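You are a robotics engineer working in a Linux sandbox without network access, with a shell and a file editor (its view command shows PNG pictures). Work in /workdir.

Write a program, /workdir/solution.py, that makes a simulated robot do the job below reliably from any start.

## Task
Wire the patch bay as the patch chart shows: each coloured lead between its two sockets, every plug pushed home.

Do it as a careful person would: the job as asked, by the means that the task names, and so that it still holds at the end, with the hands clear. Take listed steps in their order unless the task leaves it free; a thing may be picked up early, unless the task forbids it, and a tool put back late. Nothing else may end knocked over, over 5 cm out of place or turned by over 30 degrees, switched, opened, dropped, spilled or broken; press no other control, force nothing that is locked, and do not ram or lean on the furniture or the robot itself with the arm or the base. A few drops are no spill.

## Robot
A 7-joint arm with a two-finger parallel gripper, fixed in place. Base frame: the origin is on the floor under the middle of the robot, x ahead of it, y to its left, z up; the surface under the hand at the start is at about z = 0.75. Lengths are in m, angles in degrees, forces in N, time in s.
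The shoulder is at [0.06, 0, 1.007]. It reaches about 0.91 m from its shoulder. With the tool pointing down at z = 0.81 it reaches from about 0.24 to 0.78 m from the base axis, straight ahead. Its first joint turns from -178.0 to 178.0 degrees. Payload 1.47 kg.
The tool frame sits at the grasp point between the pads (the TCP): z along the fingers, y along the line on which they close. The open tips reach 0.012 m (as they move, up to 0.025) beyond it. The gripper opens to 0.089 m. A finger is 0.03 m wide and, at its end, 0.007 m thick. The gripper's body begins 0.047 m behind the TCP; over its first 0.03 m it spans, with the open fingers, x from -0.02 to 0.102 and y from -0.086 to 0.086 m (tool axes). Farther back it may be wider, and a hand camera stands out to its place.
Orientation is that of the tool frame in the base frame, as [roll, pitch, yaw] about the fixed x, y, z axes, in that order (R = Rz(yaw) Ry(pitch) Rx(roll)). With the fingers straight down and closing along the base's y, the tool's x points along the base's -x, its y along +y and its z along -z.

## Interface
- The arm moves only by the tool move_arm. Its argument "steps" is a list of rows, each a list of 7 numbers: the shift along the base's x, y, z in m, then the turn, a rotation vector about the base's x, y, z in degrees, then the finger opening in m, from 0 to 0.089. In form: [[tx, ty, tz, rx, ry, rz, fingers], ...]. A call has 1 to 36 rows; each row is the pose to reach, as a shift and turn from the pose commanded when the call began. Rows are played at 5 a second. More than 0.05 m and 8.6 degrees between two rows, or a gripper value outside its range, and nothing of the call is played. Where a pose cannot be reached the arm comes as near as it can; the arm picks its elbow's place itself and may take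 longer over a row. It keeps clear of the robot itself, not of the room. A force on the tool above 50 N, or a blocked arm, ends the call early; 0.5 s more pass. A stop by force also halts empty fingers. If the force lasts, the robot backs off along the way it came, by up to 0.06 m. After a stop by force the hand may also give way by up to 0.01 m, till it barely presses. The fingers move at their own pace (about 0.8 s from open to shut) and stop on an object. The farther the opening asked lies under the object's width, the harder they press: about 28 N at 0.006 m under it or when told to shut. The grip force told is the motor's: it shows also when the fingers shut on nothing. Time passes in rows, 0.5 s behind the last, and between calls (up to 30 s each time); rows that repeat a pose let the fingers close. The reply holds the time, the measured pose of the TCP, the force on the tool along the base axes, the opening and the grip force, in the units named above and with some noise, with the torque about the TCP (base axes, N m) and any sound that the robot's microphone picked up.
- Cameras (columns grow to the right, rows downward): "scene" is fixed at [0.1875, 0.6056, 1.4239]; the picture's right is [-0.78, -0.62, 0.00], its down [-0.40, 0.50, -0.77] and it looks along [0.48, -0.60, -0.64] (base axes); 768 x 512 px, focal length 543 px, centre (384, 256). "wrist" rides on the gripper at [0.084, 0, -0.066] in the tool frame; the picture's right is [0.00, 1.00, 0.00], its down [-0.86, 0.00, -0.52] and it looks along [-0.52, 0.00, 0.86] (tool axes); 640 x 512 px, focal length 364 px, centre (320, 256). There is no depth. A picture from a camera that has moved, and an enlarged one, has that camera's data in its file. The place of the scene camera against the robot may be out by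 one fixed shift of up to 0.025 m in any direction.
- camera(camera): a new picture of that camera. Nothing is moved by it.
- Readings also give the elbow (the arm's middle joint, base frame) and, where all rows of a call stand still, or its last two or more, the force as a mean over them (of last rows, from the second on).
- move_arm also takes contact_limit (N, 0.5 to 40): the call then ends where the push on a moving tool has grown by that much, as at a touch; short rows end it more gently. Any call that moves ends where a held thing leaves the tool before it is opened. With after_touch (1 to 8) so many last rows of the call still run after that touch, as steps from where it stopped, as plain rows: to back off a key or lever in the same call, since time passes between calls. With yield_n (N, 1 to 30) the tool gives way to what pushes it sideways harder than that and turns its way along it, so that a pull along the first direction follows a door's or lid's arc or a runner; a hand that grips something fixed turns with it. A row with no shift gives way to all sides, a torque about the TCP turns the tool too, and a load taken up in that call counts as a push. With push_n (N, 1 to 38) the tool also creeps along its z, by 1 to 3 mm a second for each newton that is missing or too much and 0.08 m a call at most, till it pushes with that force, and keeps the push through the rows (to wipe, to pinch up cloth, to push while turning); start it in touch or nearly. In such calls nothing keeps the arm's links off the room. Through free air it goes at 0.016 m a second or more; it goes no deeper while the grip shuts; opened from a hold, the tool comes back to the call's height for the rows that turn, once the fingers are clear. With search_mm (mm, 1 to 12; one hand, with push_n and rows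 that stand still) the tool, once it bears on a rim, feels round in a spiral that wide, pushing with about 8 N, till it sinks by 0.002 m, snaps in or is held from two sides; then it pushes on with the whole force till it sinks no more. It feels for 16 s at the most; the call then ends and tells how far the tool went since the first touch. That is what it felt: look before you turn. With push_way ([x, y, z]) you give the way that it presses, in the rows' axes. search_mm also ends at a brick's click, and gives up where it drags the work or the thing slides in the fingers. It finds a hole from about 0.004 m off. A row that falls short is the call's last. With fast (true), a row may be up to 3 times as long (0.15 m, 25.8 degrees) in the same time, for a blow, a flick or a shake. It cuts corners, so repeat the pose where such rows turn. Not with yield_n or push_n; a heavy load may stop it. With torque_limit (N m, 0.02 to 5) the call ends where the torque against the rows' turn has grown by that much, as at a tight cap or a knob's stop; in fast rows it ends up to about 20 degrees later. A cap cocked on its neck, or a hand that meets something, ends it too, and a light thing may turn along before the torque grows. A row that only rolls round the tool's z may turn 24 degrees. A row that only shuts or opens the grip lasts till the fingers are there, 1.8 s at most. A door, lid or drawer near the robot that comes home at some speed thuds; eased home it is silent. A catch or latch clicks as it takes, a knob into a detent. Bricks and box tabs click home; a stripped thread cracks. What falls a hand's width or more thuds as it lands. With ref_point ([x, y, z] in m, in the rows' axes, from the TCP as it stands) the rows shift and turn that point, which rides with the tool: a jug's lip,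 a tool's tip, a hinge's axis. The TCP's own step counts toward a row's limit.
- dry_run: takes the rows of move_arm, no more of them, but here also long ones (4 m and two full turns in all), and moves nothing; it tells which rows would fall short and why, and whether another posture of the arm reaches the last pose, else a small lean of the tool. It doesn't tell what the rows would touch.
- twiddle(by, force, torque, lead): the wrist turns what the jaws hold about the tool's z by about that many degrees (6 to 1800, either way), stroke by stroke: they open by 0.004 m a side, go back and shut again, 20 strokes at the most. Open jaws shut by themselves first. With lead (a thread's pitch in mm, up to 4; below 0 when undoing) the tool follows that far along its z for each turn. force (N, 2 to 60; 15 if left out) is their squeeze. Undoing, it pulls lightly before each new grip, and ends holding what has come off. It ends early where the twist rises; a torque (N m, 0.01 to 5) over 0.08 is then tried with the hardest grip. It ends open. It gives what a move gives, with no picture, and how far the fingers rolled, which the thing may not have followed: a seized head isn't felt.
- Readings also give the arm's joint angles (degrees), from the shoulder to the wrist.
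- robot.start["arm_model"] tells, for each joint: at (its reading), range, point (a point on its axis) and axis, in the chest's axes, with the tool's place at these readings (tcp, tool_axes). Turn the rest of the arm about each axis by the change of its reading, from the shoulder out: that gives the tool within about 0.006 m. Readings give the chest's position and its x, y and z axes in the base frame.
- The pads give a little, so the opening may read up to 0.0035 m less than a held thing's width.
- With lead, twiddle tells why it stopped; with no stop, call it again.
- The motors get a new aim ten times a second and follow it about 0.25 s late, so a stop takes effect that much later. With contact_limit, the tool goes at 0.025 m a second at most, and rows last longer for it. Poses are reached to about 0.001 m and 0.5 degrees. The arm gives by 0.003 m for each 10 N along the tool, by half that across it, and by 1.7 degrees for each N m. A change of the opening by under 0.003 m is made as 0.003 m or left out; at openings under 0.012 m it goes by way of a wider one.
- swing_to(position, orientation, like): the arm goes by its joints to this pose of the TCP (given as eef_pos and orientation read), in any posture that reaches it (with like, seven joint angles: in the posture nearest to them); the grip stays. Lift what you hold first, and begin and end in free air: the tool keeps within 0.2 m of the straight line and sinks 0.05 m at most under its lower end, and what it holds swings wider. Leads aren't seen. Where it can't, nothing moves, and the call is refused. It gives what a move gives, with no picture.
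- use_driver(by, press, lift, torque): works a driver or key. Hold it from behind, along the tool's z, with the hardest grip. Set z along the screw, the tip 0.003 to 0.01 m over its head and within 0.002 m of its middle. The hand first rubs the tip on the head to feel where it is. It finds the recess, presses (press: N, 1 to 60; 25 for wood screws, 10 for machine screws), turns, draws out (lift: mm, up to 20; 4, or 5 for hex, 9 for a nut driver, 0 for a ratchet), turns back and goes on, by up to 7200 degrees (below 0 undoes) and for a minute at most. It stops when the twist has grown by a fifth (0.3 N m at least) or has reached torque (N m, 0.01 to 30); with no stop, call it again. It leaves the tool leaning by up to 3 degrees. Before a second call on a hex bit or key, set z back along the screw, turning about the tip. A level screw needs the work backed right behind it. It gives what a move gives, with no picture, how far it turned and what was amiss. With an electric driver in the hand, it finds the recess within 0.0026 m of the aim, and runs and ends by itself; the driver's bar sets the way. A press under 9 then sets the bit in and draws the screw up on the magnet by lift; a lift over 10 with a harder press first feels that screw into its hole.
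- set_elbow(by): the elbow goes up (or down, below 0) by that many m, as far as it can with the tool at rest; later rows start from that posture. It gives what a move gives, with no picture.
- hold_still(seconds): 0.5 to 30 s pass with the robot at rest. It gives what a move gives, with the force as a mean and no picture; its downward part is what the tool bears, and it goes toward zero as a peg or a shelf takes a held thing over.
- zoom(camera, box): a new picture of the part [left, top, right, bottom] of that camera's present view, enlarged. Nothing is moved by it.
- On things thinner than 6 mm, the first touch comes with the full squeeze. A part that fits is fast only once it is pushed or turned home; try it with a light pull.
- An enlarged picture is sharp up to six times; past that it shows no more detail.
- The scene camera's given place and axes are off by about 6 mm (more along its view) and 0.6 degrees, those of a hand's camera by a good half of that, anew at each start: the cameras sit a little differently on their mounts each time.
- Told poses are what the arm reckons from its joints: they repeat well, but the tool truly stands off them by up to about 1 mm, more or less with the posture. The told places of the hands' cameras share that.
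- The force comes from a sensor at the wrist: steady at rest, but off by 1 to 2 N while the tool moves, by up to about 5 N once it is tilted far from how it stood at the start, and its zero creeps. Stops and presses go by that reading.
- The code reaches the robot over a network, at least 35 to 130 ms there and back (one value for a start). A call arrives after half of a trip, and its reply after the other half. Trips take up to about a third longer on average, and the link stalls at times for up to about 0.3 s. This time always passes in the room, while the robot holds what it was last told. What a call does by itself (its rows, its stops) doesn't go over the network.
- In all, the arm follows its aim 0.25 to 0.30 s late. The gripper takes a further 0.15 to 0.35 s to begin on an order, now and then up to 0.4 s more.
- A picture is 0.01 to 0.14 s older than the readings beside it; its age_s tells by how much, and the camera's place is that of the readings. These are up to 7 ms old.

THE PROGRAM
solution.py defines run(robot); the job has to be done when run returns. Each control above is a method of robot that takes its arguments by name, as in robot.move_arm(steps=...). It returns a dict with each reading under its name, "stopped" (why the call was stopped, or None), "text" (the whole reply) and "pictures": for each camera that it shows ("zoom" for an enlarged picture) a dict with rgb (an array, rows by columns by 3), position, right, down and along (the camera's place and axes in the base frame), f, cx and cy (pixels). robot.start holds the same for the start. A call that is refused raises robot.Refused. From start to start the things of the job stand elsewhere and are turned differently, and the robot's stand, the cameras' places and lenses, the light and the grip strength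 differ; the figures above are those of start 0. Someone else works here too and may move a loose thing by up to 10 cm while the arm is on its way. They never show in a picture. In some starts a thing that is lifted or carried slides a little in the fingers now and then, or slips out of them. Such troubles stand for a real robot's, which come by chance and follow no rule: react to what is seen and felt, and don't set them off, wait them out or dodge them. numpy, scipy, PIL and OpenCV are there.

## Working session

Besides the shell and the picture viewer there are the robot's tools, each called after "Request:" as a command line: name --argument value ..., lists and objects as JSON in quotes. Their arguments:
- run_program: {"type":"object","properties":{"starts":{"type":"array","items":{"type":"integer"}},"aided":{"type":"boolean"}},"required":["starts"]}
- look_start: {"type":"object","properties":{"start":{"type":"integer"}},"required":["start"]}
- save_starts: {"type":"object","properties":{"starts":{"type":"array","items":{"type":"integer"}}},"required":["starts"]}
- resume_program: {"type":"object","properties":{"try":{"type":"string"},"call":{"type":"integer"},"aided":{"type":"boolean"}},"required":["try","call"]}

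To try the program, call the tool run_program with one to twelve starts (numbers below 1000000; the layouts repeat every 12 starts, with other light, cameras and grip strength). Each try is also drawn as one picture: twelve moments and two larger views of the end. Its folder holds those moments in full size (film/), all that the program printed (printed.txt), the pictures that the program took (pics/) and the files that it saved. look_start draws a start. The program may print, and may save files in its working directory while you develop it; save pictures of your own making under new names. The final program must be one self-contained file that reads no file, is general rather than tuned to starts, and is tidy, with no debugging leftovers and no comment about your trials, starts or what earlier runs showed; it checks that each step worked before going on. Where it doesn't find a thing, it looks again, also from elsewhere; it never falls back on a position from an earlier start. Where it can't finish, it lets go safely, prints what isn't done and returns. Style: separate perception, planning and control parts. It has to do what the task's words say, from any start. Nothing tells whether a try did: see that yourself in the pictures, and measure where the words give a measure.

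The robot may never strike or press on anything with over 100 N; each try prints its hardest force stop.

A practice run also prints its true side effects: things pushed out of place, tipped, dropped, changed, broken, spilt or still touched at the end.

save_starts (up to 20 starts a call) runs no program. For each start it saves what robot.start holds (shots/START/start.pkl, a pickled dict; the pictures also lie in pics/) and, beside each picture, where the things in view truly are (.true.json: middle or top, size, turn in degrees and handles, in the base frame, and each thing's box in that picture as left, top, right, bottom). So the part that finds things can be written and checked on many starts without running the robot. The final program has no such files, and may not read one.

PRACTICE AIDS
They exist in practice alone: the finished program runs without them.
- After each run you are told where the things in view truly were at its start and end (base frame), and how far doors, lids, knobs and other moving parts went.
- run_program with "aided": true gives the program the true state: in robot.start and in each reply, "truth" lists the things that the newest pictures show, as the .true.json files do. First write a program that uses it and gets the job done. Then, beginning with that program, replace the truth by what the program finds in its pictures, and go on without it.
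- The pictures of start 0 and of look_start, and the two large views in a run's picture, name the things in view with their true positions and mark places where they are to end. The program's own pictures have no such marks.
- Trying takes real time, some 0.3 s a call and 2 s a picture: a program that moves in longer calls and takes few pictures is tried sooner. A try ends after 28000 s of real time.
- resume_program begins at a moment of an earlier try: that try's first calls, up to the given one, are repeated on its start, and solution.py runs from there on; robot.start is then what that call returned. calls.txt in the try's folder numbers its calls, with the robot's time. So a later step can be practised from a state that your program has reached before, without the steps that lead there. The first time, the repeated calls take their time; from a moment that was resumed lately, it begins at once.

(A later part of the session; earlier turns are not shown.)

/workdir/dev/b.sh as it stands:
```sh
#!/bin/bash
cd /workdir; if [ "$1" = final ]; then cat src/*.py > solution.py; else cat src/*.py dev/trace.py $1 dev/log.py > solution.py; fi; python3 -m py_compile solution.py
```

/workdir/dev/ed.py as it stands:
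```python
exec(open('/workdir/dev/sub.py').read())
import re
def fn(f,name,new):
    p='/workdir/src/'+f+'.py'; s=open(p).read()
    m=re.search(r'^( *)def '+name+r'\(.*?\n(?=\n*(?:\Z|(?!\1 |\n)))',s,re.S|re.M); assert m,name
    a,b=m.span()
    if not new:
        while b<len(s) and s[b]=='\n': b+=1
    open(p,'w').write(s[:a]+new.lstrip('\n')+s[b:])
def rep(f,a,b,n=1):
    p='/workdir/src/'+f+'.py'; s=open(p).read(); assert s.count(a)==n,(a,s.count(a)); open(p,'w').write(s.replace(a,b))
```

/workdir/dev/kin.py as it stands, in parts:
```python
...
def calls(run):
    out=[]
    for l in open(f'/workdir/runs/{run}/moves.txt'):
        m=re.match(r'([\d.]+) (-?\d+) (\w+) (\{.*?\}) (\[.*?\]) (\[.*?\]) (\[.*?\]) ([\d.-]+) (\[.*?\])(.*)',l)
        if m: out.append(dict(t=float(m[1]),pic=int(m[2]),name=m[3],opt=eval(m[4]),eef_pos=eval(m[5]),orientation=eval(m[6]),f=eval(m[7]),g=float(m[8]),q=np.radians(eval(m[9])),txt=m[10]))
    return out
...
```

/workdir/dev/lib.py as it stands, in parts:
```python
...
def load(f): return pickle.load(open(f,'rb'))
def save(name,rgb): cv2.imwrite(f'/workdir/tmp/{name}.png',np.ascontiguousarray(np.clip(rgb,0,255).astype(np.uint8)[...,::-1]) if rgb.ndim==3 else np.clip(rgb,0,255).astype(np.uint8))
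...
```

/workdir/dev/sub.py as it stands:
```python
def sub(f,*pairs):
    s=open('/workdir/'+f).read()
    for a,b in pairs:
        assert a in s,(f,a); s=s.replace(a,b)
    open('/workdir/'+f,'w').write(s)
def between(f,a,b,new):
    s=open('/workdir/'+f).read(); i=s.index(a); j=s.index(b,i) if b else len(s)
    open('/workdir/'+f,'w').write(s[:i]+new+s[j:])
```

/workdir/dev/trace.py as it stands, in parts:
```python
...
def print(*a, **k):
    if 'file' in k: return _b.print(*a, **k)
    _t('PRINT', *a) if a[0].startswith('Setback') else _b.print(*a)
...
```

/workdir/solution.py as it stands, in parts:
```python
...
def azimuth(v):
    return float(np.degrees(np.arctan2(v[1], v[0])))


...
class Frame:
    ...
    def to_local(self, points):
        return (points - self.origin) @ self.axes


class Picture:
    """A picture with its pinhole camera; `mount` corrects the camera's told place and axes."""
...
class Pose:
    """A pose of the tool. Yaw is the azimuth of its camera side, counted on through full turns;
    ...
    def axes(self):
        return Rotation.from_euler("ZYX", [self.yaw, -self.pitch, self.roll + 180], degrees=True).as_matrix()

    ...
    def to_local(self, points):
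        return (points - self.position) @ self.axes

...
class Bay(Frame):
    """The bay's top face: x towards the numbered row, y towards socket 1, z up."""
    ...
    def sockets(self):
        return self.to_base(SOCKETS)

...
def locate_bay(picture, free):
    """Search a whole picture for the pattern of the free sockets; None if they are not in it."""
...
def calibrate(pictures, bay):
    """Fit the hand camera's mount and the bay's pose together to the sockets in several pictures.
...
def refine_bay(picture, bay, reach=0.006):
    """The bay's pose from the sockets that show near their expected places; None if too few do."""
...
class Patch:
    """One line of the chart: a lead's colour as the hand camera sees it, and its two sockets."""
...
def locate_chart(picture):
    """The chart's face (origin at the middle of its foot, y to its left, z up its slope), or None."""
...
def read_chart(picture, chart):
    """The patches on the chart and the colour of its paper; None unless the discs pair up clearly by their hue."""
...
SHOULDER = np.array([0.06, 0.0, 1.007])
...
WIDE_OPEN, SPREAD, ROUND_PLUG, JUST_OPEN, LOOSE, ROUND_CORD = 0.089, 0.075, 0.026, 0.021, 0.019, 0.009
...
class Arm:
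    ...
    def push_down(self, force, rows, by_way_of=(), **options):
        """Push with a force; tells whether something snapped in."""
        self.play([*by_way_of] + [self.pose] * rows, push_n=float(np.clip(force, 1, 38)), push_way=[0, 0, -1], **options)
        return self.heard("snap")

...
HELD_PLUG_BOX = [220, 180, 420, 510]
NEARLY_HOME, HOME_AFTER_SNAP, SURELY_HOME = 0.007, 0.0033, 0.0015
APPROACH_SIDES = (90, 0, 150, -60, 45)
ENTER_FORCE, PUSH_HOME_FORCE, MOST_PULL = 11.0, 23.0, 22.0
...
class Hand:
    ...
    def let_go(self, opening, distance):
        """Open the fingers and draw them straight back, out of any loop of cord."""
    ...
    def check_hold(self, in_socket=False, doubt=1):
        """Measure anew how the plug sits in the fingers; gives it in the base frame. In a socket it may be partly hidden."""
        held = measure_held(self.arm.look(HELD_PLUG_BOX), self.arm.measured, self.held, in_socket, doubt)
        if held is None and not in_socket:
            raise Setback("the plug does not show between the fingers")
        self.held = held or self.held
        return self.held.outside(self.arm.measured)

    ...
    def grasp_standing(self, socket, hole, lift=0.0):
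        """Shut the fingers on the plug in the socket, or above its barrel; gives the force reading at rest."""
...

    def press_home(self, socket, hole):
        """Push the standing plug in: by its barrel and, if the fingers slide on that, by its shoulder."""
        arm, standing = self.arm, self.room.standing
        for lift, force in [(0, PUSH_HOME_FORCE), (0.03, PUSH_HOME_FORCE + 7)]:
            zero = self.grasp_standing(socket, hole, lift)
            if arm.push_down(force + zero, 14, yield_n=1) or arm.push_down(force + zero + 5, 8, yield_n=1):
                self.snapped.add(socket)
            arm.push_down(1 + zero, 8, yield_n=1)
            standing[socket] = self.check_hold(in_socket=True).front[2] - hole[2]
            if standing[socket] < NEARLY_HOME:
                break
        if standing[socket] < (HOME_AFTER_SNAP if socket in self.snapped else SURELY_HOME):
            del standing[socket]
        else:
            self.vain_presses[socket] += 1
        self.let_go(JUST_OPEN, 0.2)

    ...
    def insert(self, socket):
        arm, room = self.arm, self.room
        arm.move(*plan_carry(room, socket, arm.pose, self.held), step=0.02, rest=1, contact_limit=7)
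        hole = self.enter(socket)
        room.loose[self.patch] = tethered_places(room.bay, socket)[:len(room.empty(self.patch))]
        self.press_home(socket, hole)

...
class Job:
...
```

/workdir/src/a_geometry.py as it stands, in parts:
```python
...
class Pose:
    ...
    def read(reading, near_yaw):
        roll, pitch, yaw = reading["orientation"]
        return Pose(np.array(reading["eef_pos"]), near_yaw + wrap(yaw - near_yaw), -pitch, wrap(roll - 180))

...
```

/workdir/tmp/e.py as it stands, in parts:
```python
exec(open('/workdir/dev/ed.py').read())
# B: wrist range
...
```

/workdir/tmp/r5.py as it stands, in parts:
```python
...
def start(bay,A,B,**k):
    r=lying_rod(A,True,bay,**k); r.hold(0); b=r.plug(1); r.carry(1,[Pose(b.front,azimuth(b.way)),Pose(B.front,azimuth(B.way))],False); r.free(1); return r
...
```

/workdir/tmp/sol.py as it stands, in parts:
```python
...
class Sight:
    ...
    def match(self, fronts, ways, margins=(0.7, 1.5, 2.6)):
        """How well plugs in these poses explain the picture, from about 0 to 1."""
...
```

View /workdir/runs/053_start200/film.png

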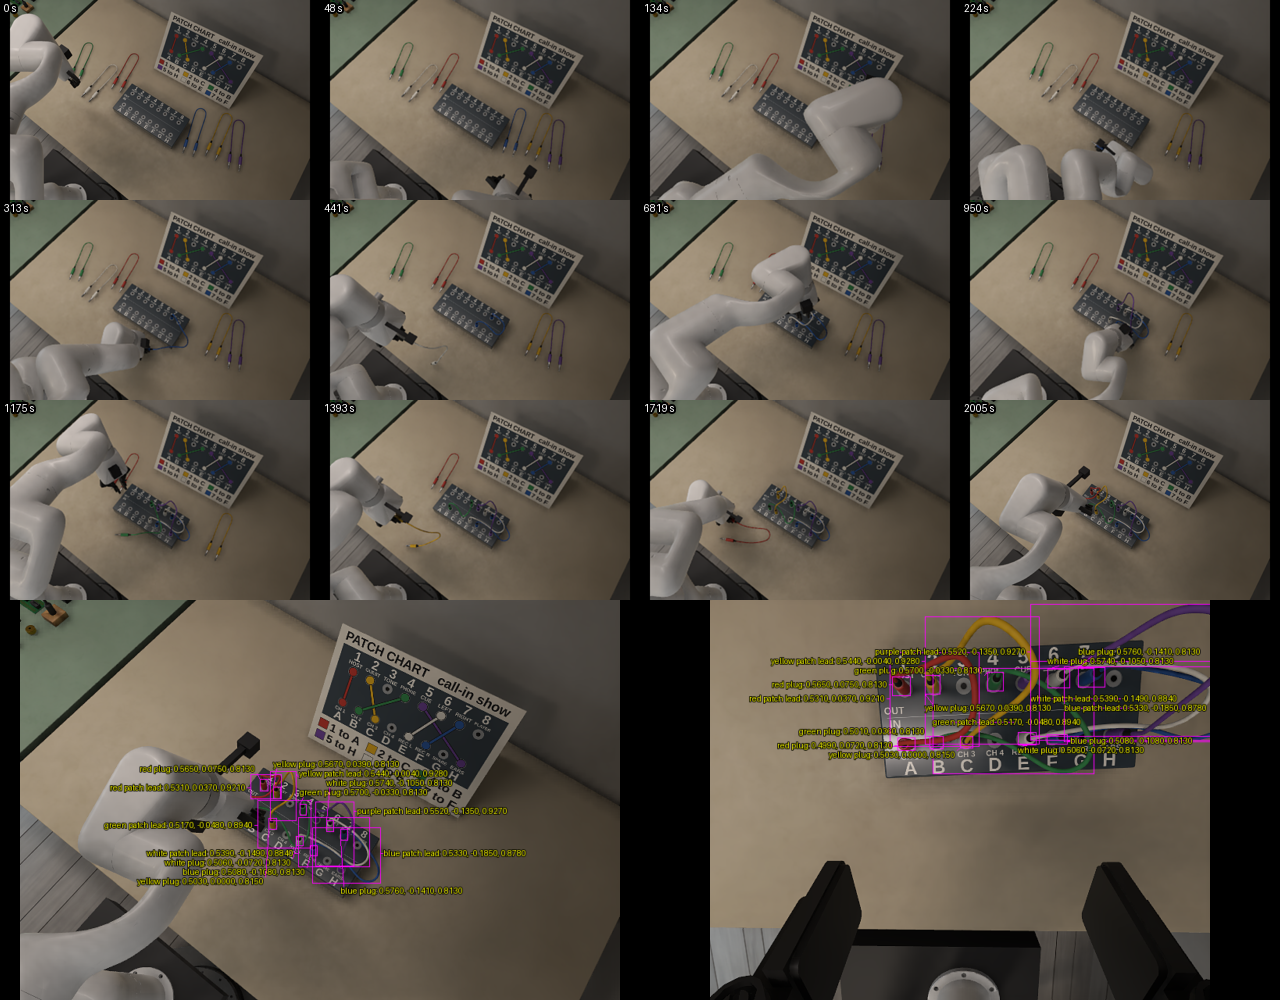

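```bash
cd /workdir && cat runs/053_start200/printed.txt; ls runs/053_start200/pics | tail -70 | grep png | tr '\n' ' '; cat runs/053_start200/pics/$(ls runs/053_start200/pics | grep json | tail -1); echo; awk '{print $3}' runs/053_start200/calls.txt | sort | uniq -c; awk 'NF>4' runs/053_start200/calls.txt | head; python3 - <<'E'
for r in (199,200):
    L=[l.split() for l in open(f'/workdir/runs/053_start{r}/calls.txt')]
    out=[];p=0;k=-1
    for l in L:
        t=float(l[1])
        if l[3] in('camera','zoom'): k+=1; out.append(f'[{l[3][0]}{k}@{l[0]}]')
        else: out.append(f"{t-p:.1f}" + ('S' if l[3]=='swing_to' else '' if l[3]=='move_arm' else l[3]))
        p=t
    s=' '.join(out)
    import re
    # insertion sequences: camera, zoom, ..., zoom, ..., zoom
    for m in re.finditer(r'\[c\d+@\d+\] \[z\d+@\d+\] [^c]*?\[z[^c]*?\[z\d+@\d+\]( [\d.]+){3}',s): print(r,m.group(0))
E
```

```text
All leads are wired.
563_wrist.png 565_wrist.png 577_zoom.png 584_wrist.png 585_zoom.png 588_zoom.png 595_zoom.png 608_wrist.png 613_wrist.png 615_wrist.png 617_wrist.png 632_wrist.png 637_wrist.png 639_wrist.png 642_wrist.png 650_wrist.png 651_zoom.png 654_zoom.png 661_zoom.png 670_wrist.png 676_wrist.png 678_wrist.png 680_wrist.png 691_zoom.png 697_wrist.png 698_zoom.png 701_zoom.png 709_zoom.png 718_wrist.png 720_wrist.png 722_wrist.png 725_wrist.png 732_wrist.png 737_wrist.png 743_wrist.png {"position": [0.3817, -0.2636, 1.0821], "right": [0.8061, -0.5918, 0.0034], "down": [-0.5275, -0.7212, -0.4489], "along": [0.2681, 0.3601, -0.8936], "f": 364.3, "cx": 320.0, "cy": 256.0, "age_s": 0.053}
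    687 s
199 [c22@74] [z23@75] 2.7 5.0 [z24@78] 1.7 2.5 1.3 1.7 3.5 2.2 [z25@85] 1.7 2.0 7.3
199 [c31@120] [z32@121] 2.1 3.9 [z33@124] 1.5 2.5 1.3 1.7 3.5 2.3 [z34@131] 1.6 2.1 7.4
199 [c43@176] [z44@177] 2.0 5.0 [z45@180] 1.7 2.5 1.4 1.7 3.5 2.3 [z46@187] 1.7 2.1 7.3
199 [c52@222] [z53@223] 2.1 6.8 [z54@226] 1.7 2.3 1.3 1.6 3.5 2.3 [z55@233] 1.7 2.2 7.3
199 [c64@282] [z65@283] 2.1 4.1 [z66@286] 1.7 2.6 1.3 1.6 3.5 2.3 [z67@293] 1.7 2.1 7.3
199 [c73@329] [z74@330] 2.2 5.5 [z75@333] 1.7 2.3 1.3 1.7 3.4 2.3 [z76@340] 2.4 2.1 7.4
199 [c89@395] [z90@396] 2.0 4.1 [z91@399] 1.7 2.5 1.3 1.9 3.4 2.3 [z92@406] 1.5 2.1 7.5
199 [c98@442] [z99@443] 2.0 4.1 [z100@446] 1.7 2.4 1.2 1.7 3.5 2.3 [z101@453] 1.7 2.1 7.3
199 [c115@527] [z116@528] 2.5 3.9 [z117@531] 1.8 2.5 1.3 1.9 3.5 2.2 [z118@538] 1.7 2.1 6.9
199 [c124@574] [z125@575] 2.4 4.6 [z126@578] 1.8 2.2 1.4 1.7 3.4 2.3 [z127@585] 1.8 2.2 7.4
199 [c136@632] [z137@633] 2.7 4.2 [z138@636] 1.7 2.7 1.2 1.9 3.5 2.3 [z139@643] 1.7 2.1 7.0
199 [c145@679] [z146@680] 2.0 4.0 [z147@683] 1.8 2.5 1.3 1.6 3.5 2.3 [z148@690] 1.5 2.1 7.3
200 [c22@71] [z23@72] 2.1 4.0 [z24@75] 1.7 2.5 1.3 1.8 3.5 2.3 [z25@82] 1.9 2.2 7.3
200 [c31@115] [z32@116] 2.2 4.0 [z33@119] 1.7 2.8 1.3 1.8 3.5 2.3 [z34@126] 1.7 2.1 7.3
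200 [c43@170] [z44@171] 2.3 4.1 [z45@174] 1.7 2.6 1.3 1.9 3.5 2.2 [z46@181] 1.6 2.1 7.3
200 [c52@216] [z53@217] 2.2 3.8 [z54@220] 1.7 2.5 1.3 1.7 3.5 2.3 [z55@227] 1.5 2.1 7.4
200 [c64@274] [z65@275] 2.3 3.9 [z66@278] 1.7 2.5 1.4 1.9 3.4 2.3 [z67@285] 1.9 2.0 7.3
200 [c73@320] [z74@321] 2.3 4.2 [z75@324] 1.7 2.8 1.3 1.7 3.5 2.3 [z76@331] 1.7 2.1 7.4
200 [c85@377] [z86@378] 2.1 3.8 [z87@381] 1.7 2.6 1.2 1.7 3.5 2.3 [z88@388] 1.5 2.1 8.1
200 [c94@422] [z95@423] 2.2 4.2 [z96@426] 1.7 2.6 1.3 1.9 3.5 2.3 [z97@433] 1.7 2.2 7.3
200 [c106@482] [z107@483] 2.3 4.2 [z108@486] 1.8 2.5 1.3 1.7 3.5 2.2 [z109@493] 1.7 2.1 7.4
200 [c115@529] [z116@530] 2.3 3.8 [z117@533] 1.8 2.5 1.3 1.6 2.7 2.3 [z118@540] 2.1 2.1 7.3
200 [c127@592] [z128@593] 2.3 4.2 [z129@596] 1.5 2.6 1.3 1.7 3.5 2.3 [z130@603] 1.7 2.1 7.3
200 [c136@638] [z137@639] 2.2 3.6 [z138@642] 1.7 2.3 1.3 1.9 3.5 2.2 [z139@649] 1.7 2.0 7.3
```

```bash
cd /workdir && python3 - <<'E'
import glob,re
n=0
for f in sorted(glob.glob('runs/0[345]*/moves.txt')):
    L=open(f).read().splitlines(); last=0
    for i,l in enumerate(L):
        if "'steps': 14, 'push_n'" in l: n+=1
        m=re.search(r'stops so far: (\d+)',l)
        if m and int(m[1])>last:
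            last=int(m[1]); print(f[5:17],l[:420].replace('move_arm',''))
            if 'push_n' in l:
                for x in L[i+1:i+7]:
                    if 'HEIGHT' in x or 'push_n' in x: print('      ',x[:170])
print(n)
E
```

```text
050_start141 1291.1 103 swing_to {'position': [0.44, 0.0, 1.08], 'like': [0.0, -10.0, 0.0, 115.0, 0.0, 80.0, 0.0], 'orientation': [-180.0, -20.0, 0.0]} [0.5958, -0.1963, 0.8355] [179.7, 21.5, 173.6] [-1.1, 10.1, 3.4] 0.0213 [-91.0, 60.5, 78.8, 117.5, -79.0, 48.7, -148.3] ['stops so far: 1, the hardest at 74 N', 'stopped: the force on the tool passed its limit at 74 N (the readings are from after the stop); the commanded pose is n
050_start141 1292.6 103 swing_to {'position': [0.44, 0.0, 1.08], 'like': [0.0, -10.0, 0.0, 115.0, 0.0, 80.0, 0.0], 'orientation': [-180.0, -20.0, 0.0]} [0.5903, -0.1852, 0.8337] [-178.2, 15.5, 161.4] [-3.0, -0.5, 4.2] 0.0252 [-83.2, 49.8, 73.2, 115.8, -70.1, 50.6, -135.8] ['stops so far: 2, the hardest at 74 N', 'stopped: the force on the tool passed its limit at 53 N (the readings are from after the stop); the commanded pose is 
858
```

```bash
cd /workdir && python3 - <<'E'
from PIL import Image
import glob
P=sorted(glob.glob('runs/053_start200/pics/*.png'),key=lambda f:int(f.split('/')[-1].split('_')[0]))
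print(len(P),P[0],P[118])
ims=[Image.open(P[k]) for k in (117,118,97,139)]
W=sum(i.width for i in ims); o=Image.new('RGB',(W,ims[0].height)); x=0
for i in ims: o.paste(i,(x,0)); x+=i.width
o.save('tmp/v.png'); print(o.size)
E
```

```text
149 runs/053_start200/pics/000_scene.png runs/053_start200/pics/585_zoom.png
(2560, 512)
```

View /workdir/tmp/v.png

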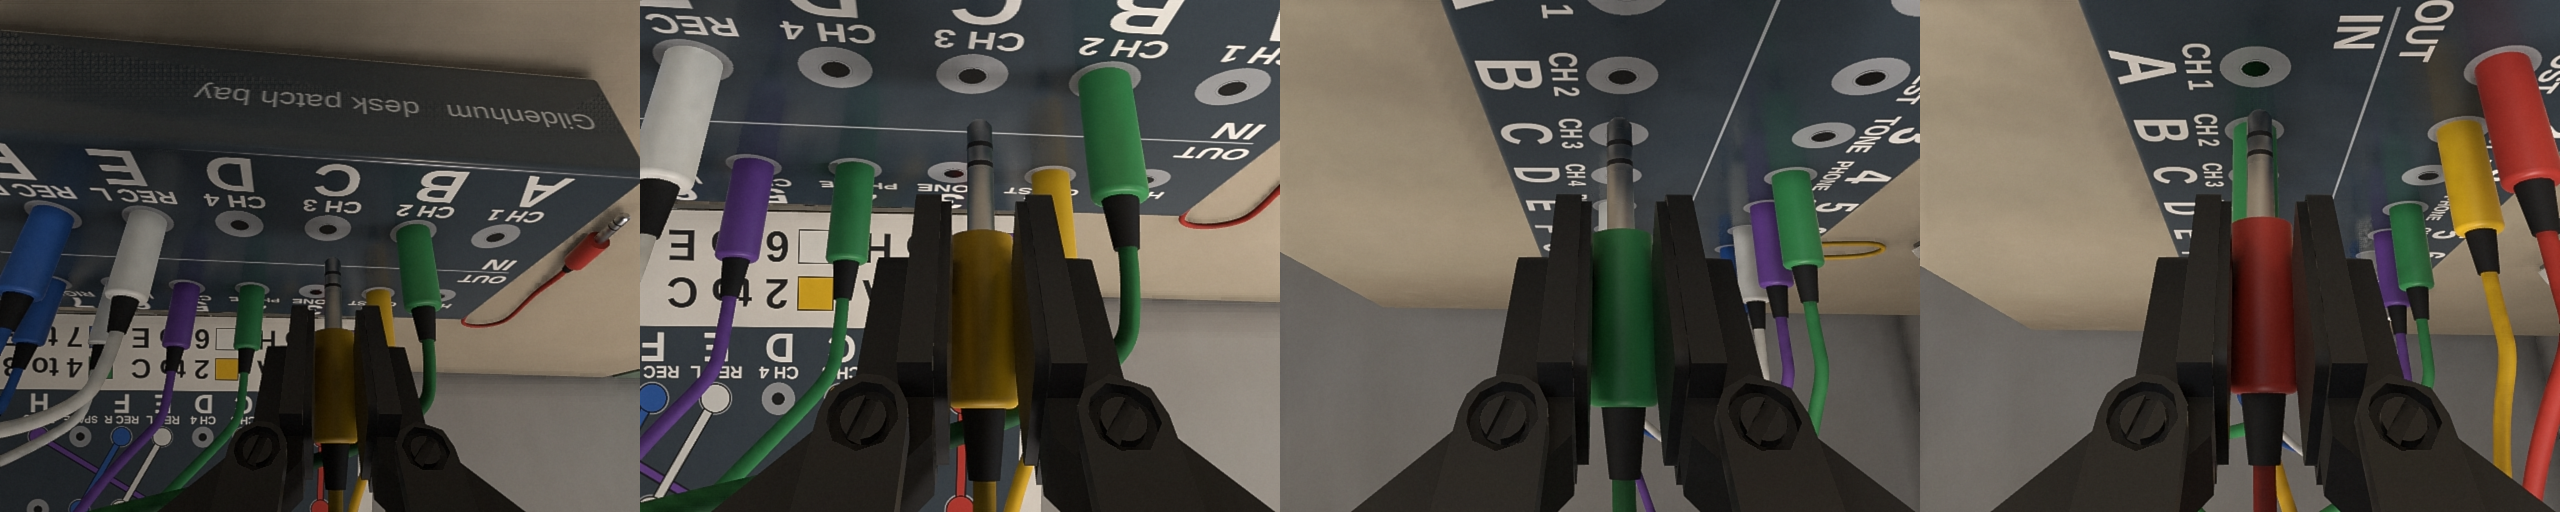

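```bash
cd /workdir && python3 - <<'E'
from PIL import Image
import glob,re
def P(r): return sorted(glob.glob(f'runs/053_start{r}/pics/*.png'),key=lambda f:int(f.split('/')[-1].split('_')[0]))[2:]
ims=[Image.open(P(200)[k]) for k in (117,118)]+[Image.open(P(199)[k]) for k in (76,)]
W=sum(i.width for i in ims); o=Image.new('RGB',(W,ims[0].height)); x=0
for i in ims: o.paste(i,(x,0)); x+=i.width
o.save('tmp/v.png')
for f in sorted(glob.glob('runs/04[38]*/moves.txt')):
    s=int(re.findall(r'start(\d+)',f)[0])
    if s%12 not in (7,8,5): continue
    L=open(f).read().splitlines()
    for i,l in enumerate(L):
        if re.match(r'-- note_standing (10|15) ',l):
            print(s%12,l[17:])
            for x in L[i+1:i+9]:
                if "'push_n'" in x or "contact_limit" in x:
                    b=re.findall(r'\[[^\[\]]*\]',x); b=[y for y in b if y!='[0, 0, -1]']
                    print('   ',x.split()[0],b[1],b[2],b[3])
E
```

```text
5 15 purple 0.0112
    905.0 [-179.9, 35.2, -171.9] [0.3, -0.3, -0.3] [-108.7, 43.1, 75.2, 138.9, -74.8, 13.5, -163.7]
    911.4 [-179.4, 35.0, -171.4] [-0.9, -0.5, 24.0] [-105.6, 42.2, 71.5, 138.3, -78.1, 11.6, -160.9]
    913.7 [-179.6, 35.5, -171.7] [0.4, -1.6, 2.7] [-105.7, 41.9, 71.0, 138.5, -78.6, 10.6, -160.3]
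5 10 yellow 0.0112
    1524.9 [-180.0, 35.2, -170.4] [0.4, -0.3, -0.3] [-50.3, 10.1, 45.6, 130.6, -163.6, -8.7, -32.4]
    1531.1 [180.0, 35.2, -170.6] [0.6, -0.6, 23.1] [-48.2, 11.6, 43.4, 131.1, -163.4, -6.8, -33.2]
    1533.3 [-179.7, 35.3, -170.6] [2.4, -0.9, 2.4] [-47.5, 11.2, 42.8, 131.5, -163.0, -6.4, -33.2]
7 15 purple 0.0116
    1038.1 [-179.8, 25.0, 118.0] [-0.3, 0.4, -0.1] [-10.6, 2.9, 6.8, 138.4, -43.0, 32.5, -86.3]
    1044.4 [-180.0, 25.1, 118.2] [0.5, -0.5, 21.3] [-10.6, 4.5, 6.4, 138.7, -45.6, 30.9, -84.0]
    1046.6 [179.8, 24.9, 117.8] [2.1, -0.5, 0.7] [-10.7, 4.4, 6.3, 138.8, -45.1, 30.7, -84.1]
7 10 yellow 0.0111
    1729.9 [179.8, 35.1, -176.9] [0.4, 0.2, 0.0] [-20.5, 4.2, 24.5, 141.3, -98.1, 1.7, -82.2]
    1736.2 [-179.3, 35.9, -176.7] [-0.7, 0.5, 22.2] [-20.3, 6.4, 25.6, 139.6, -109.3, 4.3, -70.9]
    1738.4 [-179.4, 35.5, -176.8] [0.3, 1.3, 0.6] [-20.0, 6.3, 25.0, 139.9, -106.8, 3.9, -73.3]
8 15 purple 0.0120
    990.1 [179.5, 34.6, -167.4] [1.1, -0.6, 0.2] [-115.6, 55.3, 80.8, 139.2, -74.5, 24.3, -174.8]
    996.2 [-179.9, 34.9, -166.8] [0.8, -0.3, 23.6] [-114.1, 55.0, 78.0, 139.0, -77.3, 22.2, -173.6]
    998.3 [179.8, 34.7, -167.1] [1.4, -0.6, 0.8] [-114.1, 55.0, 78.2, 139.0, -76.6, 22.5, -173.9]
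8 10 yellow 0.0115
    1578.2 [179.9, 35.1, -172.4] [0.6, 0.0, 0.5] [76.0, -3.9, -86.3, 158.7, -31.0, -13.8, -166.7]
    1584.5 [-179.7, 35.6, -172.3] [7.4, 1.6, 12.4] [135.9, -4.1, -144.1, 159.6, -22.3, -18.6, -173.2]
    1586.7 [-179.9, 35.0, -172.5] [-5.4, -1.8, 9.1] [134.1, -3.9, -142.9, 159.0, -24.7, -17.4, -171.1]
5 15 purple 0.0116
    972.0 [-179.7, 35.2, -161.5] [0.4, -0.2, 0.6] [-48.6, 24.1, 9.5, 115.9, -126.1, -32.3, -103.7]
    978.3 [179.6, 35.1, -162.0] [1.1, 0.2, 23.3] [-49.3, 25.5, 10.2, 116.4, -124.7, -31.4, -105.5]
    980.5 [179.8, 35.3, -161.8] [3.4, -2.7, 0.4] [-49.8, 25.3, 10.5, 116.9, -124.0, -31.2, -106.6]
5 10 yellow 0.0126
    1599.2 [179.9, 35.2, -173.8] [1.1, -0.4, -0.5] [9.3, 2.0, -19.8, 154.3, -44.8, -14.5, -149.5]
    1605.4 [-179.8, 35.4, -173.7] [0.3, 0.4, 22.1] [14.6, 4.5, -22.8, 155.9, -33.4, -17.5, -158.7]
    1607.6 [179.9, 35.4, -174.0] [1.9, -0.9, 1.1] [14.0, 4.4, -22.5, 155.8, -34.6, -17.5, -157.6]
7 15 purple 0.0136
    972.7 [180.0, 34.7, -171.1] [0.2, -0.5, -0.5] [-109.0, 53.7, 85.8, 145.4, -95.5, 28.0, -140.3]
    978.8 [-179.9, 34.6, -170.4] [0.0, 0.0, 23.3] [-107.0, 53.9, 82.8, 144.7, -98.5, 27.0, -139.0]
    981.0 [179.8, 34.3, -170.9] [0.5, -0.4, -0.1] [-106.9, 53.6, 82.8, 144.7, -97.7, 27.0, -139.1]
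7 10 yellow 0.0134
    1701.5 [-179.6, 34.9, -176.7] [0.0, -0.8, 0.5] [-11.6, 3.6, 15.1, 141.8, -95.5, 1.2, -84.9]
    1707.8 [-179.7, 35.1, -176.8] [-0.3, 0.0, 22.8] [-11.5, 6.3, 15.6, 139.5, -106.6, 2.3, -73.6]
    1710.0 [-179.6, 34.8, -177.0] [1.5, -2.0, 2.4] [-11.0, 6.1, 15.2, 139.9, -104.3, 2.4, -75.7]
8 15 purple 0.0117
    938.8 [179.8, 34.7, -164.2] [0.5, -0.4, 0.7] [-117.9, 84.8, 89.3, 137.4, -89.4, 51.1, -175.6]
    945.0 [-179.5, 35.1, -163.8] [0.9, 0.8, 22.9] [-118.0, 84.6, 87.1, 137.8, -91.8, 49.1, -175.1]
    947.1 [-179.8, 34.8, -164.2] [1.1, -1.1, 1.2] [-117.8, 84.1, 87.2, 137.7, -91.2, 49.1, -174.8]
8 10 yellow 0.0114
    1628.8 [179.8, 35.1, -172.5] [0.9, -0.5, 0.3] [-102.2, 57.3, 90.8, 149.8, -104.6, 37.4, -122.2]
    1635.1 [-179.7, 35.3, -171.9] [0.9, -0.2, 23.4] [-100.4, 57.2, 88.2, 149.6, -108.4, 37.1, -119.8]
    1637.3 [-179.4, 35.1, -172.0] [1.2, -3.0, 1.3] [-100.3, 56.8, 88.4, 149.7, -108.2, 37.3, -119.3]
```

View /workdir/tmp/v.png

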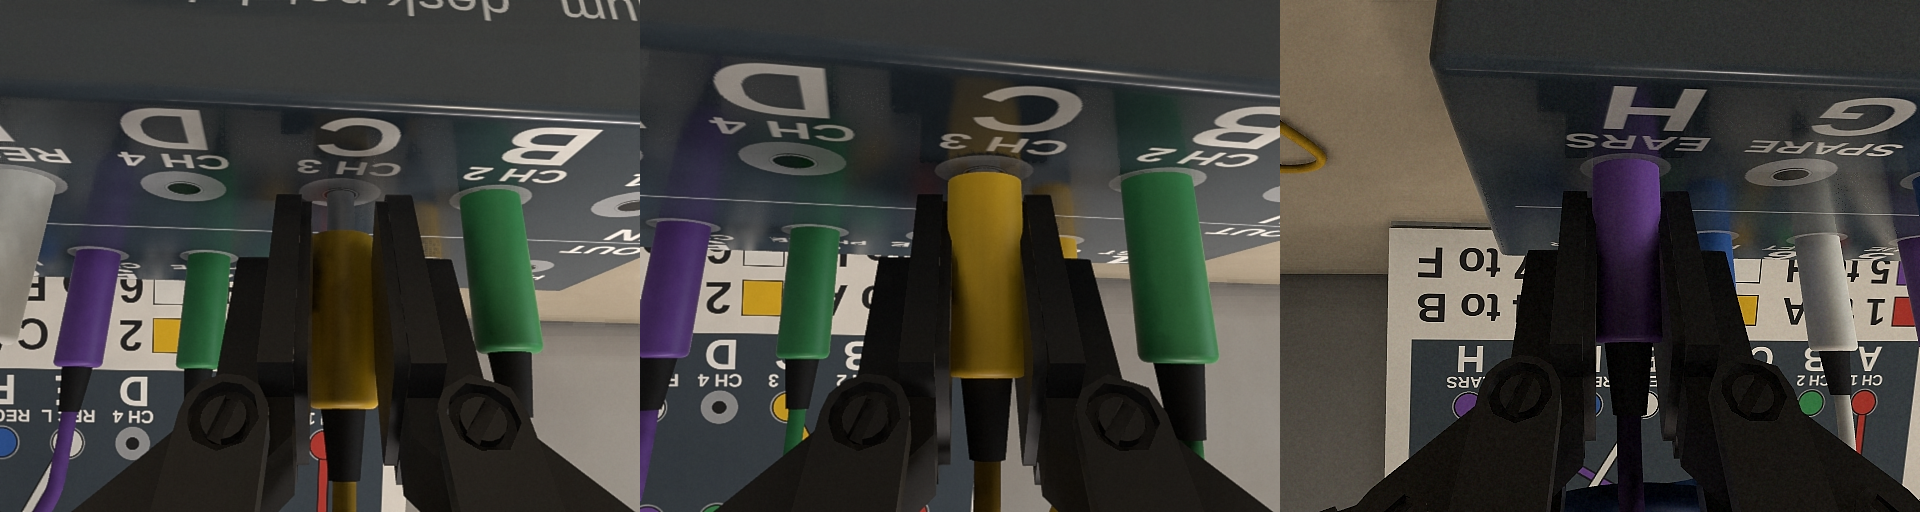

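```bash
cd /workdir && cp solution.py old/final_053.py && python3 - <<'E'
exec(open('/workdir/dev/ed.py').read())
fn('h_job','press_home','''
    def push_in(self, socket, hole, force, zero):
        """Push the grasped plug in, harder if it does not snap; then ease off and note how high it stands."""
        arm = self.arm
        for extra, rows in [(0, 14), (5, 8)]:
            if arm.push_down(force + extra + zero, rows, yield_n=1) or socket in self.snapped:
                self.snapped.add(socket)
                break
        arm.push_down(1 + zero, 8, yield_n=1)
        self.room.standing[socket] = self.check_hold(in_socket=True).front[2] - hole[2]

    def press_home(self, socket, hole):
        """Push the standing plug in: by its barrel and, if the fingers slide on that, by its shoulder.

        A plug that has snapped in but has been drawn back a little is pushed once more."""
        standing = self.room.standing
        for lift, force in [(0, PUSH_HOME_FORCE), (0.03, PUSH_HOME_FORCE + 7)]:
            zero = self.grasp_standing(socket, hole, lift)
            self.push_in(socket, hole, force, zero)
            if socket in self.snapped and standing[socket] > SURELY_HOME:
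                self.push_in(socket, hole, force, zero)
            if standing[socket] < NEARLY_HOME:
                break
        if standing[socket] < (HOME_AFTER_SNAP if socket in self.snapped else SURELY_HOME):
            del standing[socket]
        else:
            self.vain_presses[socket] += 1
        self.let_go(JUST_OPEN, 0.2)
''')
rep('h_job','0.007, 0.0033, 0.0015','0.007, 0.0033, 0.001')
E
dev/b.sh final; cat > tmp/mk200.py <<'E'
import sys,glob,json
sys.path.insert(0,'/workdir')
from solution import *
from PIL import Image
P=sorted(glob.glob('runs/053_start200/pics/*.png'),key=lambda f:int(f.split('/')[-1].split('_')[0]))[2:]
def pic(k,m=None):
    d=json.load(open(P[k][:-4]+'.json')); d['rgb']=np.array(Image.open(P[k]).convert('RGB')); return Picture(d,m)
ps=[pic(k) for k in range(1,7)]
mount,bay=calibrate(ps,locate_bay(ps[0],list(range(16))))
b2=refine_bay(pic(115,mount),bay)
p=pic(7,mount); ch=locate_chart(p); patches,paper=read_chart(p,ch)
print(f'''
def _work(job):
    arm, hand, room = job.scout.arm, job.hand, job.room
    arm.mount = np.array({mount.tolist()}); arm.opening = 0
    arm.pose = Pose.read(arm.reading, 180)
    room.bay = Bay(np.array({b2.origin.tolist()}), np.array({b2.axes.tolist()}))
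    patches = [Patch(np.array(c), s) for c, s in {[(q.rgb.tolist(),q.sockets) for q in patches]}]
    room.loose = {{p: [] for p in patches}}
    room.filled = {{s: p for p in patches for s in p.sockets if s not in (0, 8)}}
    room.standing[10] = 0.0115
    _b.print(arm.reading['text'])
    hand.press_home(10, room.bay.sockets[10])
Job.work = _work
''')
E
python3 tmp/mk200.py > dev/x4.py; cat dev/x4.py | cut -c1-200; dev/b.sh dev/x4.py
```

```text
def _work(job):
    arm, hand, room = job.scout.arm, job.hand, job.room
    arm.mount = np.array([-0.003972235633097467, -0.0010549794356962895, 0.004541163149912495, 0.008455304051872434, -0.006765392281239171, -0.00425429667081182]); arm.opening = 0
    arm.pose = Pose.read(arm.reading, 180)
    room.bay = Bay(np.array([0.5384901006772531, -0.05144628672623462, 0.8053272899736026]), np.array([[0.9991556033285475, -0.04106038791530956, -0.0014576972972035447], [0.04106201572716624, 0.99915
    patches = [Patch(np.array(c), s) for c, s in [([117.5, 36.5, 30.5], (0, 8)), ([137.75, 103.5, 22.0], (1, 10)), ([35.5, 80.5, 45.0], (3, 9)), ([59.0, 35.5, 77.0], (4, 15)), ([124.5, 119.0, 110.5], 
    room.loose = {p: [] for p in patches}
    room.filled = {s: p for p in patches for s in p.sockets if s not in (0, 8)}
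    room.standing[10] = 0.0115
    _b.print(arm.reading['text'])
    hand.press_home(10, room.bay.sockets[10])
Job.work = _work
```

Request:
resume_program --try "053_start200" --call 533

```text
start 200: the program ran to its end; ended at 1608 s after 10 calls; force stops 0; side effects: none; picture: runs/054_start200/film.png
truly, at the start (base frame, m): green patch lead middle [0.61, 0.433, 0.753]; green plug middle [0.491, 0.407, 0.757], turned -67.0 degrees; green plug middle [0.509, 0.365, 0.757], turned -67.0 degrees; white patch lead middle [0.579, 0.26, 0.753]; white plug middle [0.458, 0.28, 0.757], turned -88.0 degrees; white plug middle [0.46, 0.234, 0.757], turned -88.0 degrees; red patch lead middle [0.697, 0.204, 0.753]; red plug middle [0.575, 0.199, 0.757], turned -77.0 degrees; red plug middle [0.585, 0.154, 0.757], turned -77.0 degrees; blue patch lead middle [0.644, -0.244, 0.753]; blue plug middle [0.523, -0.255, 0.757], turned -74.0 degrees; blue plug middle [0.536, -0.299, 0.757], turned -74.0 degrees; yellow patch lead middle [0.694, -0.349, 0.753]; yellow plug middle [0.572, -0.346, 0.757], turned -81.0 degrees; yellow plug middle [0.579, -0.391, 0.757], turned -81.0 degrees; purple patch lead middle [0.702, -0.422, 0.753]
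truly, at the end (base frame, m): green patch lead middle [0.514, -0.048, 0.894]; green plug middle [0.568, -0.033, 0.813], turned -171.0 degrees; green plug middle [0.498, 0.035, 0.813], turned -102.0 degrees; white patch lead middle [0.538, -0.149, 0.884]; white plug middle [0.572, -0.105, 0.813], turned -174.0 degrees; white plug middle [0.504, -0.073, 0.813], turned -137.0 degrees; red patch lead middle [0.697, 0.204, 0.753]; red plug middle [0.575, 0.199, 0.757], turned -77.0 degrees; red plug middle [0.585, 0.154, 0.757], turned -77.0 degrees; blue patch lead middle [0.533, -0.185, 0.878]; blue plug middle [0.575, -0.141, 0.813], turned -179.0 degrees; blue plug middle [0.506, -0.109, 0.813], turned -102.0 degrees; yellow patch lead middle [0.539, -0.003, 0.928]; yellow plug middle [0.564, 0.039, 0.813], turned -174.0 degrees; yellow plug middle [0.5, -0.001, 0.813], turned -62.0 degrees; purple patch lead middle [0.551, -0.135, 0.927]
1.55 times; it has an f, cx and cy of its own
10 home 0 setbacks
```

```bash
cd /workdir; cut -c1-330 runs/054_start200/moves.txt
```

```text
1585.1 -1 move_arm {'steps': 3} [0.4854, -0.0023, 0.8405] [-179.8, 31.7, -172.3] [-1.0, -0.4, 0.1] 0.0205 [57.5, -4.8, -68.8, 160.0, -34.7, -10.1, -164.2] ['mean force: [-1.0, -0.6, 0.62]']
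1587.7 -1 move_arm {'steps': 9, 'contact_limit': 7} [0.5041, 0.0011, 0.851] [179.8, 34.8, -167.4] [-0.9, -0.9, -0.2] 0.0205 [84.6, -8.2, -98.9, 156.2, -45.1, -11.7, -162.5] 
1589.0 -1 move_arm {'steps': 3} [0.5041, 0.001, 0.851] [179.8, 34.8, -167.5] [-1.0, -1.0, -0.1] 0.0205 [84.5, -8.3, -98.8, 156.2, -45.1, -11.6, -162.4] ['mean force: [-0.95, -1.0, -0.13]']
1590.6 -1 move_arm {'steps': 3} [0.5042, 0.0007, 0.8521] [180.0, 34.9, -167.3] [0.4, -3.1, -0.1] 0.0137 [83.2, -8.0, -97.6, 156.1, -45.8, -11.6, -161.8] ['mean force: [-0.39, -2.04, -0.02]']
1594.1 -1 move_arm {'steps': 14, 'push_n': 22.87, 'push_way': [0, 0, -1], 'yield_n': 1} [0.505, 0.0004, 0.8344] [-179.4, 36.5, -166.9] [-7.7, -2.3, 27.7] 0.0137 [126.6, -6.9, -139.0, 158.2, -32.9, -19.7, -172.4] ['mean force: [-3.42, -1.19, 17.59]', 'heard: snap']
1596.4 -1 move_arm {'steps': 8, 'push_n': 1.0, 'push_way': [0, 0, -1], 'yield_n': 1} [0.5024, -0.0001, 0.8348] [179.9, 35.3, -167.3] [-8.1, -1.1, 8.3] 0.0133 [120.7, -6.7, -135.2, 157.0, -41.4, -17.4, -165.4] ['mean force: [-1.8, -0.93, 4.53]']
None 0 zoom {'camera': 'wrist', 'box': [220, 180, 420, 510]} None None None None None ['1.55 times; it has an f, cx and cy of its own']
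--    held 2 [-1.5 -0.7 -6. ] 0.2 s35
-- HEIGHT 10 -0.0
1598.9 0 move_arm {'steps': 3} [0.5023, -0.0, 0.8348] [-180.0, 35.4, -167.1] [-1.0, -0.4, -0.1] 0.0213 [120.9, -6.6, -135.2, 157.1, -41.1, -17.7, -165.7] ['mean force: [-1.09, -0.67, -0.51]']
1601.1 0 move_arm {'steps': 4, 'contact_limit': 7} [0.484, -0.0055, 0.8639] [-179.9, 35.8, -167.4] [-1.2, -1.0, 0.0] 0.0213 [105.8, 1.0, -127.8, 151.5, -85.1, -20.1, -124.1] 
1608.4 0 move_arm {'steps': 17, 'contact_limit': 7} [0.3904, -0.027, 0.9984] [-179.9, 35.8, -167.3] [-0.8, -0.5, 0.2] 0.0213 [101.8, 36.7, -145.1, 146.1, -118.7, -60.1, -88.8] 
-- END 10 home 0 setbacks 1608.4
```

```bash
cd /workdir && (cat dev/x4.py; cat <<'E'
_ppg = plan_pressing_grasp
def plan_pressing_grasp(*a):
    p = _ppg(*a); return Pose(p.position, p.yaw, -25.0)
E
) > dev/x5.py; dev/b.sh dev/x5.py
```

```text
(no output)
```

Request:
resume_program --try "053_start200" --call 533

```text
start 200: the program ran to its end; ended at 1609 s after 10 calls; force stops 0; side effects: none; picture: runs/055_start200/film.png
truly, at the start (base frame, m): green patch lead middle [0.61, 0.433, 0.753]; green plug middle [0.491, 0.407, 0.757], turned -67.0 degrees; green plug middle [0.509, 0.365, 0.757], turned -67.0 degrees; white patch lead middle [0.579, 0.26, 0.753]; white plug middle [0.458, 0.28, 0.757], turned -88.0 degrees; white plug middle [0.46, 0.234, 0.757], turned -88.0 degrees; red patch lead middle [0.697, 0.204, 0.753]; red plug middle [0.575, 0.199, 0.757], turned -77.0 degrees; red plug middle [0.585, 0.154, 0.757], turned -77.0 degrees; blue patch lead middle [0.644, -0.244, 0.753]; blue plug middle [0.523, -0.255, 0.757], turned -74.0 degrees; blue plug middle [0.536, -0.299, 0.757], turned -74.0 degrees; yellow patch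 lead middle [0.694, -0.349, 0.753]; yellow plug middle [0.572, -0.346, 0.757], turned -81.0 degrees; yellow plug middle [0.579, -0.391, 0.757], turned -81.0 degrees; purple patch lead middle [0.702, -0.422, 0.753]
truly, at the end (base frame, m): green patch lead middle [0.519, -0.045, 0.9]; green plug middle [0.572, -0.033, 0.813], turned -172.0 degrees; green plug middle [0.503, 0.036, 0.813], turned -103.0 degrees; white patch lead middle [0.539, -0.149, 0.884]; white plug middle [0.575, -0.105, 0.813], turned -175.0 degrees; white plug middle [0.507, -0.072, 0.813], turned -138.0 degrees; red patch lead middle [0.697, 0.204, 0.753]; red plug middle [0.575, 0.199, 0.757], turned -77.0 degrees; red plug middle [0.585, 0.154, 0.757], turned -77.0 degrees; blue patch lead middle [0.534, -0.185, 0.878]; blue plug middle [0.576, -0.141, 0.813], turned -180.0 degrees; blue plug middle [0.509, -0.108, 0.813], turned -103.0 degrees; yellow patch lead middle [0.541, -0.002, 0.928]; yellow plug middle [0.569, 0.039, 0.813], turned -175.0 degrees; yellow plug middle [0.504, 0.0, 0.813], turned -61.0 degrees; purple patch lead middle [0.553, -0.135, 0.927]
1.55 times; it has an f, cx and cy of its own
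10 home 0 setbacks
```

```bash
cd /workdir; cut -c1-330 runs/055_start200/moves.txt
```

```text
1585.1 -1 move_arm {'steps': 3} [0.4855, -0.0021, 0.8406] [-179.8, 31.7, -172.3] [-1.0, -0.4, 0.1] 0.0205 [57.5, -4.8, -68.8, 160.0, -34.7, -10.1, -164.2] ['mean force: [-1.0, -0.6, 0.62]']
1587.7 -1 move_arm {'steps': 9, 'contact_limit': 7} [0.5032, 0.0015, 0.8516] [-179.8, 25.2, -167.4] [-1.3, -0.7, 0.2] 0.0205 [77.4, -18.9, -87.1, 150.1, -48.7, 11.0, -159.6] 
1589.0 -1 move_arm {'steps': 3} [0.503, 0.0014, 0.8514] [-179.8, 25.2, -167.4] [-1.3, -0.6, 0.1] 0.0205 [77.4, -18.9, -87.1, 150.2, -48.6, 11.0, -159.7] ['mean force: [-1.33, -0.52, 0.07]']
1590.9 -1 move_arm {'steps': 3} [0.5034, 0.0006, 0.8513] [-179.6, 25.2, -167.3] [-1.3, -3.1, 0.7] 0.0137 [77.2, -18.6, -87.0, 150.1, -48.7, 11.0, -159.6] ['mean force: [-1.25, -2.1, 0.62]']
1594.3 -1 move_arm {'steps': 14, 'push_n': 23.07, 'push_way': [0, 0, -1], 'yield_n': 1} [0.5029, -0.0001, 0.8398] [180.0, 26.7, -167.2] [5.9, 1.6, 13.6] 0.0137 [84.1, -15.8, -95.8, 151.2, -49.4, 4.6, -159.5] ['mean force: [-1.86, -0.85, 16.52]', 'heard: snap']
1596.7 -1 move_arm {'steps': 8, 'push_n': 1.07, 'push_way': [0, 0, -1], 'yield_n': 1} [0.5034, -0.0001, 0.8398] [179.9, 26.1, -167.3] [-4.4, -1.0, 4.3] 0.0137 [84.1, -16.5, -95.4, 150.7, -49.2, 6.0, -159.6] ['mean force: [1.49, -0.29, 3.38]']
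None 0 zoom {'camera': 'wrist', 'box': [220, 180, 420, 510]} None None None None None ['1.55 times; it has an f, cx and cy of its own']
--    held 2 [ 1.6 -0.7 -1.5] 0.6 s26
-- HEIGHT 10 0.7
1599.1 0 move_arm {'steps': 3} [0.5034, -0.0001, 0.8398] [179.9, 26.1, -167.3] [-1.4, -0.2, 0.3] 0.0205 [84.0, -16.6, -95.3, 150.8, -49.3, 6.1, -159.6] ['mean force: [-1.33, -0.36, 0.07]']
1601.2 0 move_arm {'steps': 4, 'contact_limit': 7} [0.4893, -0.0034, 0.8708] [179.9, 26.1, -167.2] [-1.4, -0.6, 0.3] 0.0205 [65.0, -26.4, -75.9, 152.0, -54.3, 16.9, -157.5] 
1608.5 0 move_arm {'steps': 17, 'contact_limit': 7} [0.4183, -0.0197, 1.0191] [179.9, 26.1, -167.3] [-1.2, -0.3, 0.3] 0.0205 [44.6, -59.3, -41.5, 150.8, -41.7, 57.1, -164.8] 
-- END 10 home 0 setbacks 1608.5
```

```bash
cd /workdir && dev/b.sh final && python3 - <<'E'
import glob,re,sys
sys.path.insert(0,'.')
from solution import *
rows=[]
for f in sorted(glob.glob('runs/0[345]*/moves.txt')):
    s=int(re.findall(r'start(\d+)',f)[0])
    L=open(f).read().splitlines(); sock=None
    def parse(x):
        x=x[x.index('}')+1:]; b=re.findall(r'\[[^\[\]]*\]',x); return [np.array(eval(y)) for y in b[:4]]
    for i,l in enumerate(L):
        m=re.match(r'-- note_standing (\d+) ',l)
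        if m: sock=int(m[1])
        if "'steps': 14, 'push_n'" in l and 'move_arm' in L[i-1]:
            p,o,F,j=parse(l); j0=parse(L[i-1])[3]
            pose=Pose.read({'eef_pos':p,'orientation':o},150)
            off=pose.to_local(SHOULDER)+[0,0,0.247]; w=np.hypot(np.hypot(*off[:2])-0.076,off[2])
            rows.append((w,np.abs(j-j0).max(),s%12,sock,round(pose.pitch),round(pose.yaw-azimuth(p)),j0.round().astype(int).tolist(),F.round().tolist()))
rows.sort(key=lambda r:-r[1])
for r in rows[:22]: print(f'{r[0]:.3f} {r[1]:.0f}',*r[2:])
W=np.array([r[:2] for r in rows])
for a in np.arange(0.23,0.33,0.01):
    k=(W[:,0]>=a)&(W[:,0]<a+0.01); print(f'{a:.2f}',k.sum(),np.percentile(W[k,1],[50,100]).round(1) if k.any() else '')
E
```

```text
0.239 72 8 10 -36 188 [68, -4, -78, 158, -29, -12, -168] [-4.0, -0.0, 28.0]
0.240 61 8 10 -36 187 [69, -4, -79, 159, -30, -13, -167] [9.0, 1.0, 9.0]
0.240 60 8 10 -36 188 [76, -4, -86, 159, -31, -14, -167] [7.0, 2.0, 12.0]
0.250 50 5 10 -36 187 [92, -5, -98, 157, -24, -12, -172] [11.0, 2.0, 6.0]
0.241 43 8 None -36 193 [83, -8, -98, 156, -46, -12, -162] [-8.0, -2.0, 28.0]
0.330 24 0 10 -36 179 [-24, 14, 15, 132, -78, -1, -111] [-1.0, 0.0, 24.0]
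0.316 23 3 10 -35 186 [-43, 15, 30, 135, -77, -4, -122] [-1.0, -2.0, 24.0]
0.321 23 3 10 -36 188 [-48, 17, 35, 135, -74, -4, -129] [-1.0, 0.0, 21.0]
0.320 18 9 10 -36 185 [-47, 17, 35, 134, -81, -2, -119] [-1.0, -1.0, 23.0]
0.302 18 3 10 -35 174 [5, 10, -15, 136, -88, -4, -93] [0.0, 0.0, 22.0]
0.262 18 2 10 -36 187 [153, -4, -150, 154, -34, -12, -160] [-1.0, -1.0, 24.0]
0.256 17 5 10 -36 198 [-26, 8, 7, 142, -92, -19, -120] [-0.0, 1.0, 21.0]
0.240 17 7 10 -36 176 [-18, 2, 14, 142, -116, -4, -69] [-0.0, 0.0, 22.0]
0.305 17 3 10 -35 176 [28, 15, -39, 128, -113, -12, -66] [0.0, 0.0, 23.0]
0.323 15 3 10 -35 189 [-54, 18, 41, 134, -79, -2, -126] [2.0, 3.0, 20.0]
0.268 14 7 10 -35 182 [-11, 7, 11, 137, -109, -7, -82] [-2.0, 2.0, 23.0]
0.341 13 6 10 -35 186 [-37, 18, 26, 133, -65, -4, -134] [-2.0, -0.0, 24.0]
0.341 13 6 10 -35 186 [-43, 19, 32, 132, -71, -2, -128] [2.0, -0.0, 20.0]
0.341 12 6 10 -35 187 [-42, 18, 31, 132, -70, -3, -131] [-2.0, 0.0, 23.0]
0.272 12 1 10 -35 187 [14, 7, -28, 146, -70, -16, -127] [2.0, 1.0, 21.0]
0.340 12 6 10 -36 186 [-37, 18, 26, 132, -69, -4, -130] [-2.0, 0.0, 27.0]
0.285 12 10 10 -35 178 [-12, 8, 12, 137, -99, -4, -89] [0.0, 0.0, 22.0]
0.23 4 [60.5 72. ]
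0.24 3 [ 3.9 43.4]
0.25 6 [ 9.9 49.5]
0.26 12 [ 7.6 18.1]
0.27 6 [ 3.2 11.9]
0.28 7 [ 4.6 11.7]
0.29 3 [3.  6.1]
0.30 17 [ 5.6 18.4]
0.31 12 [ 3.4 23.4]
0.32 11 [ 4.9 23.7]
```

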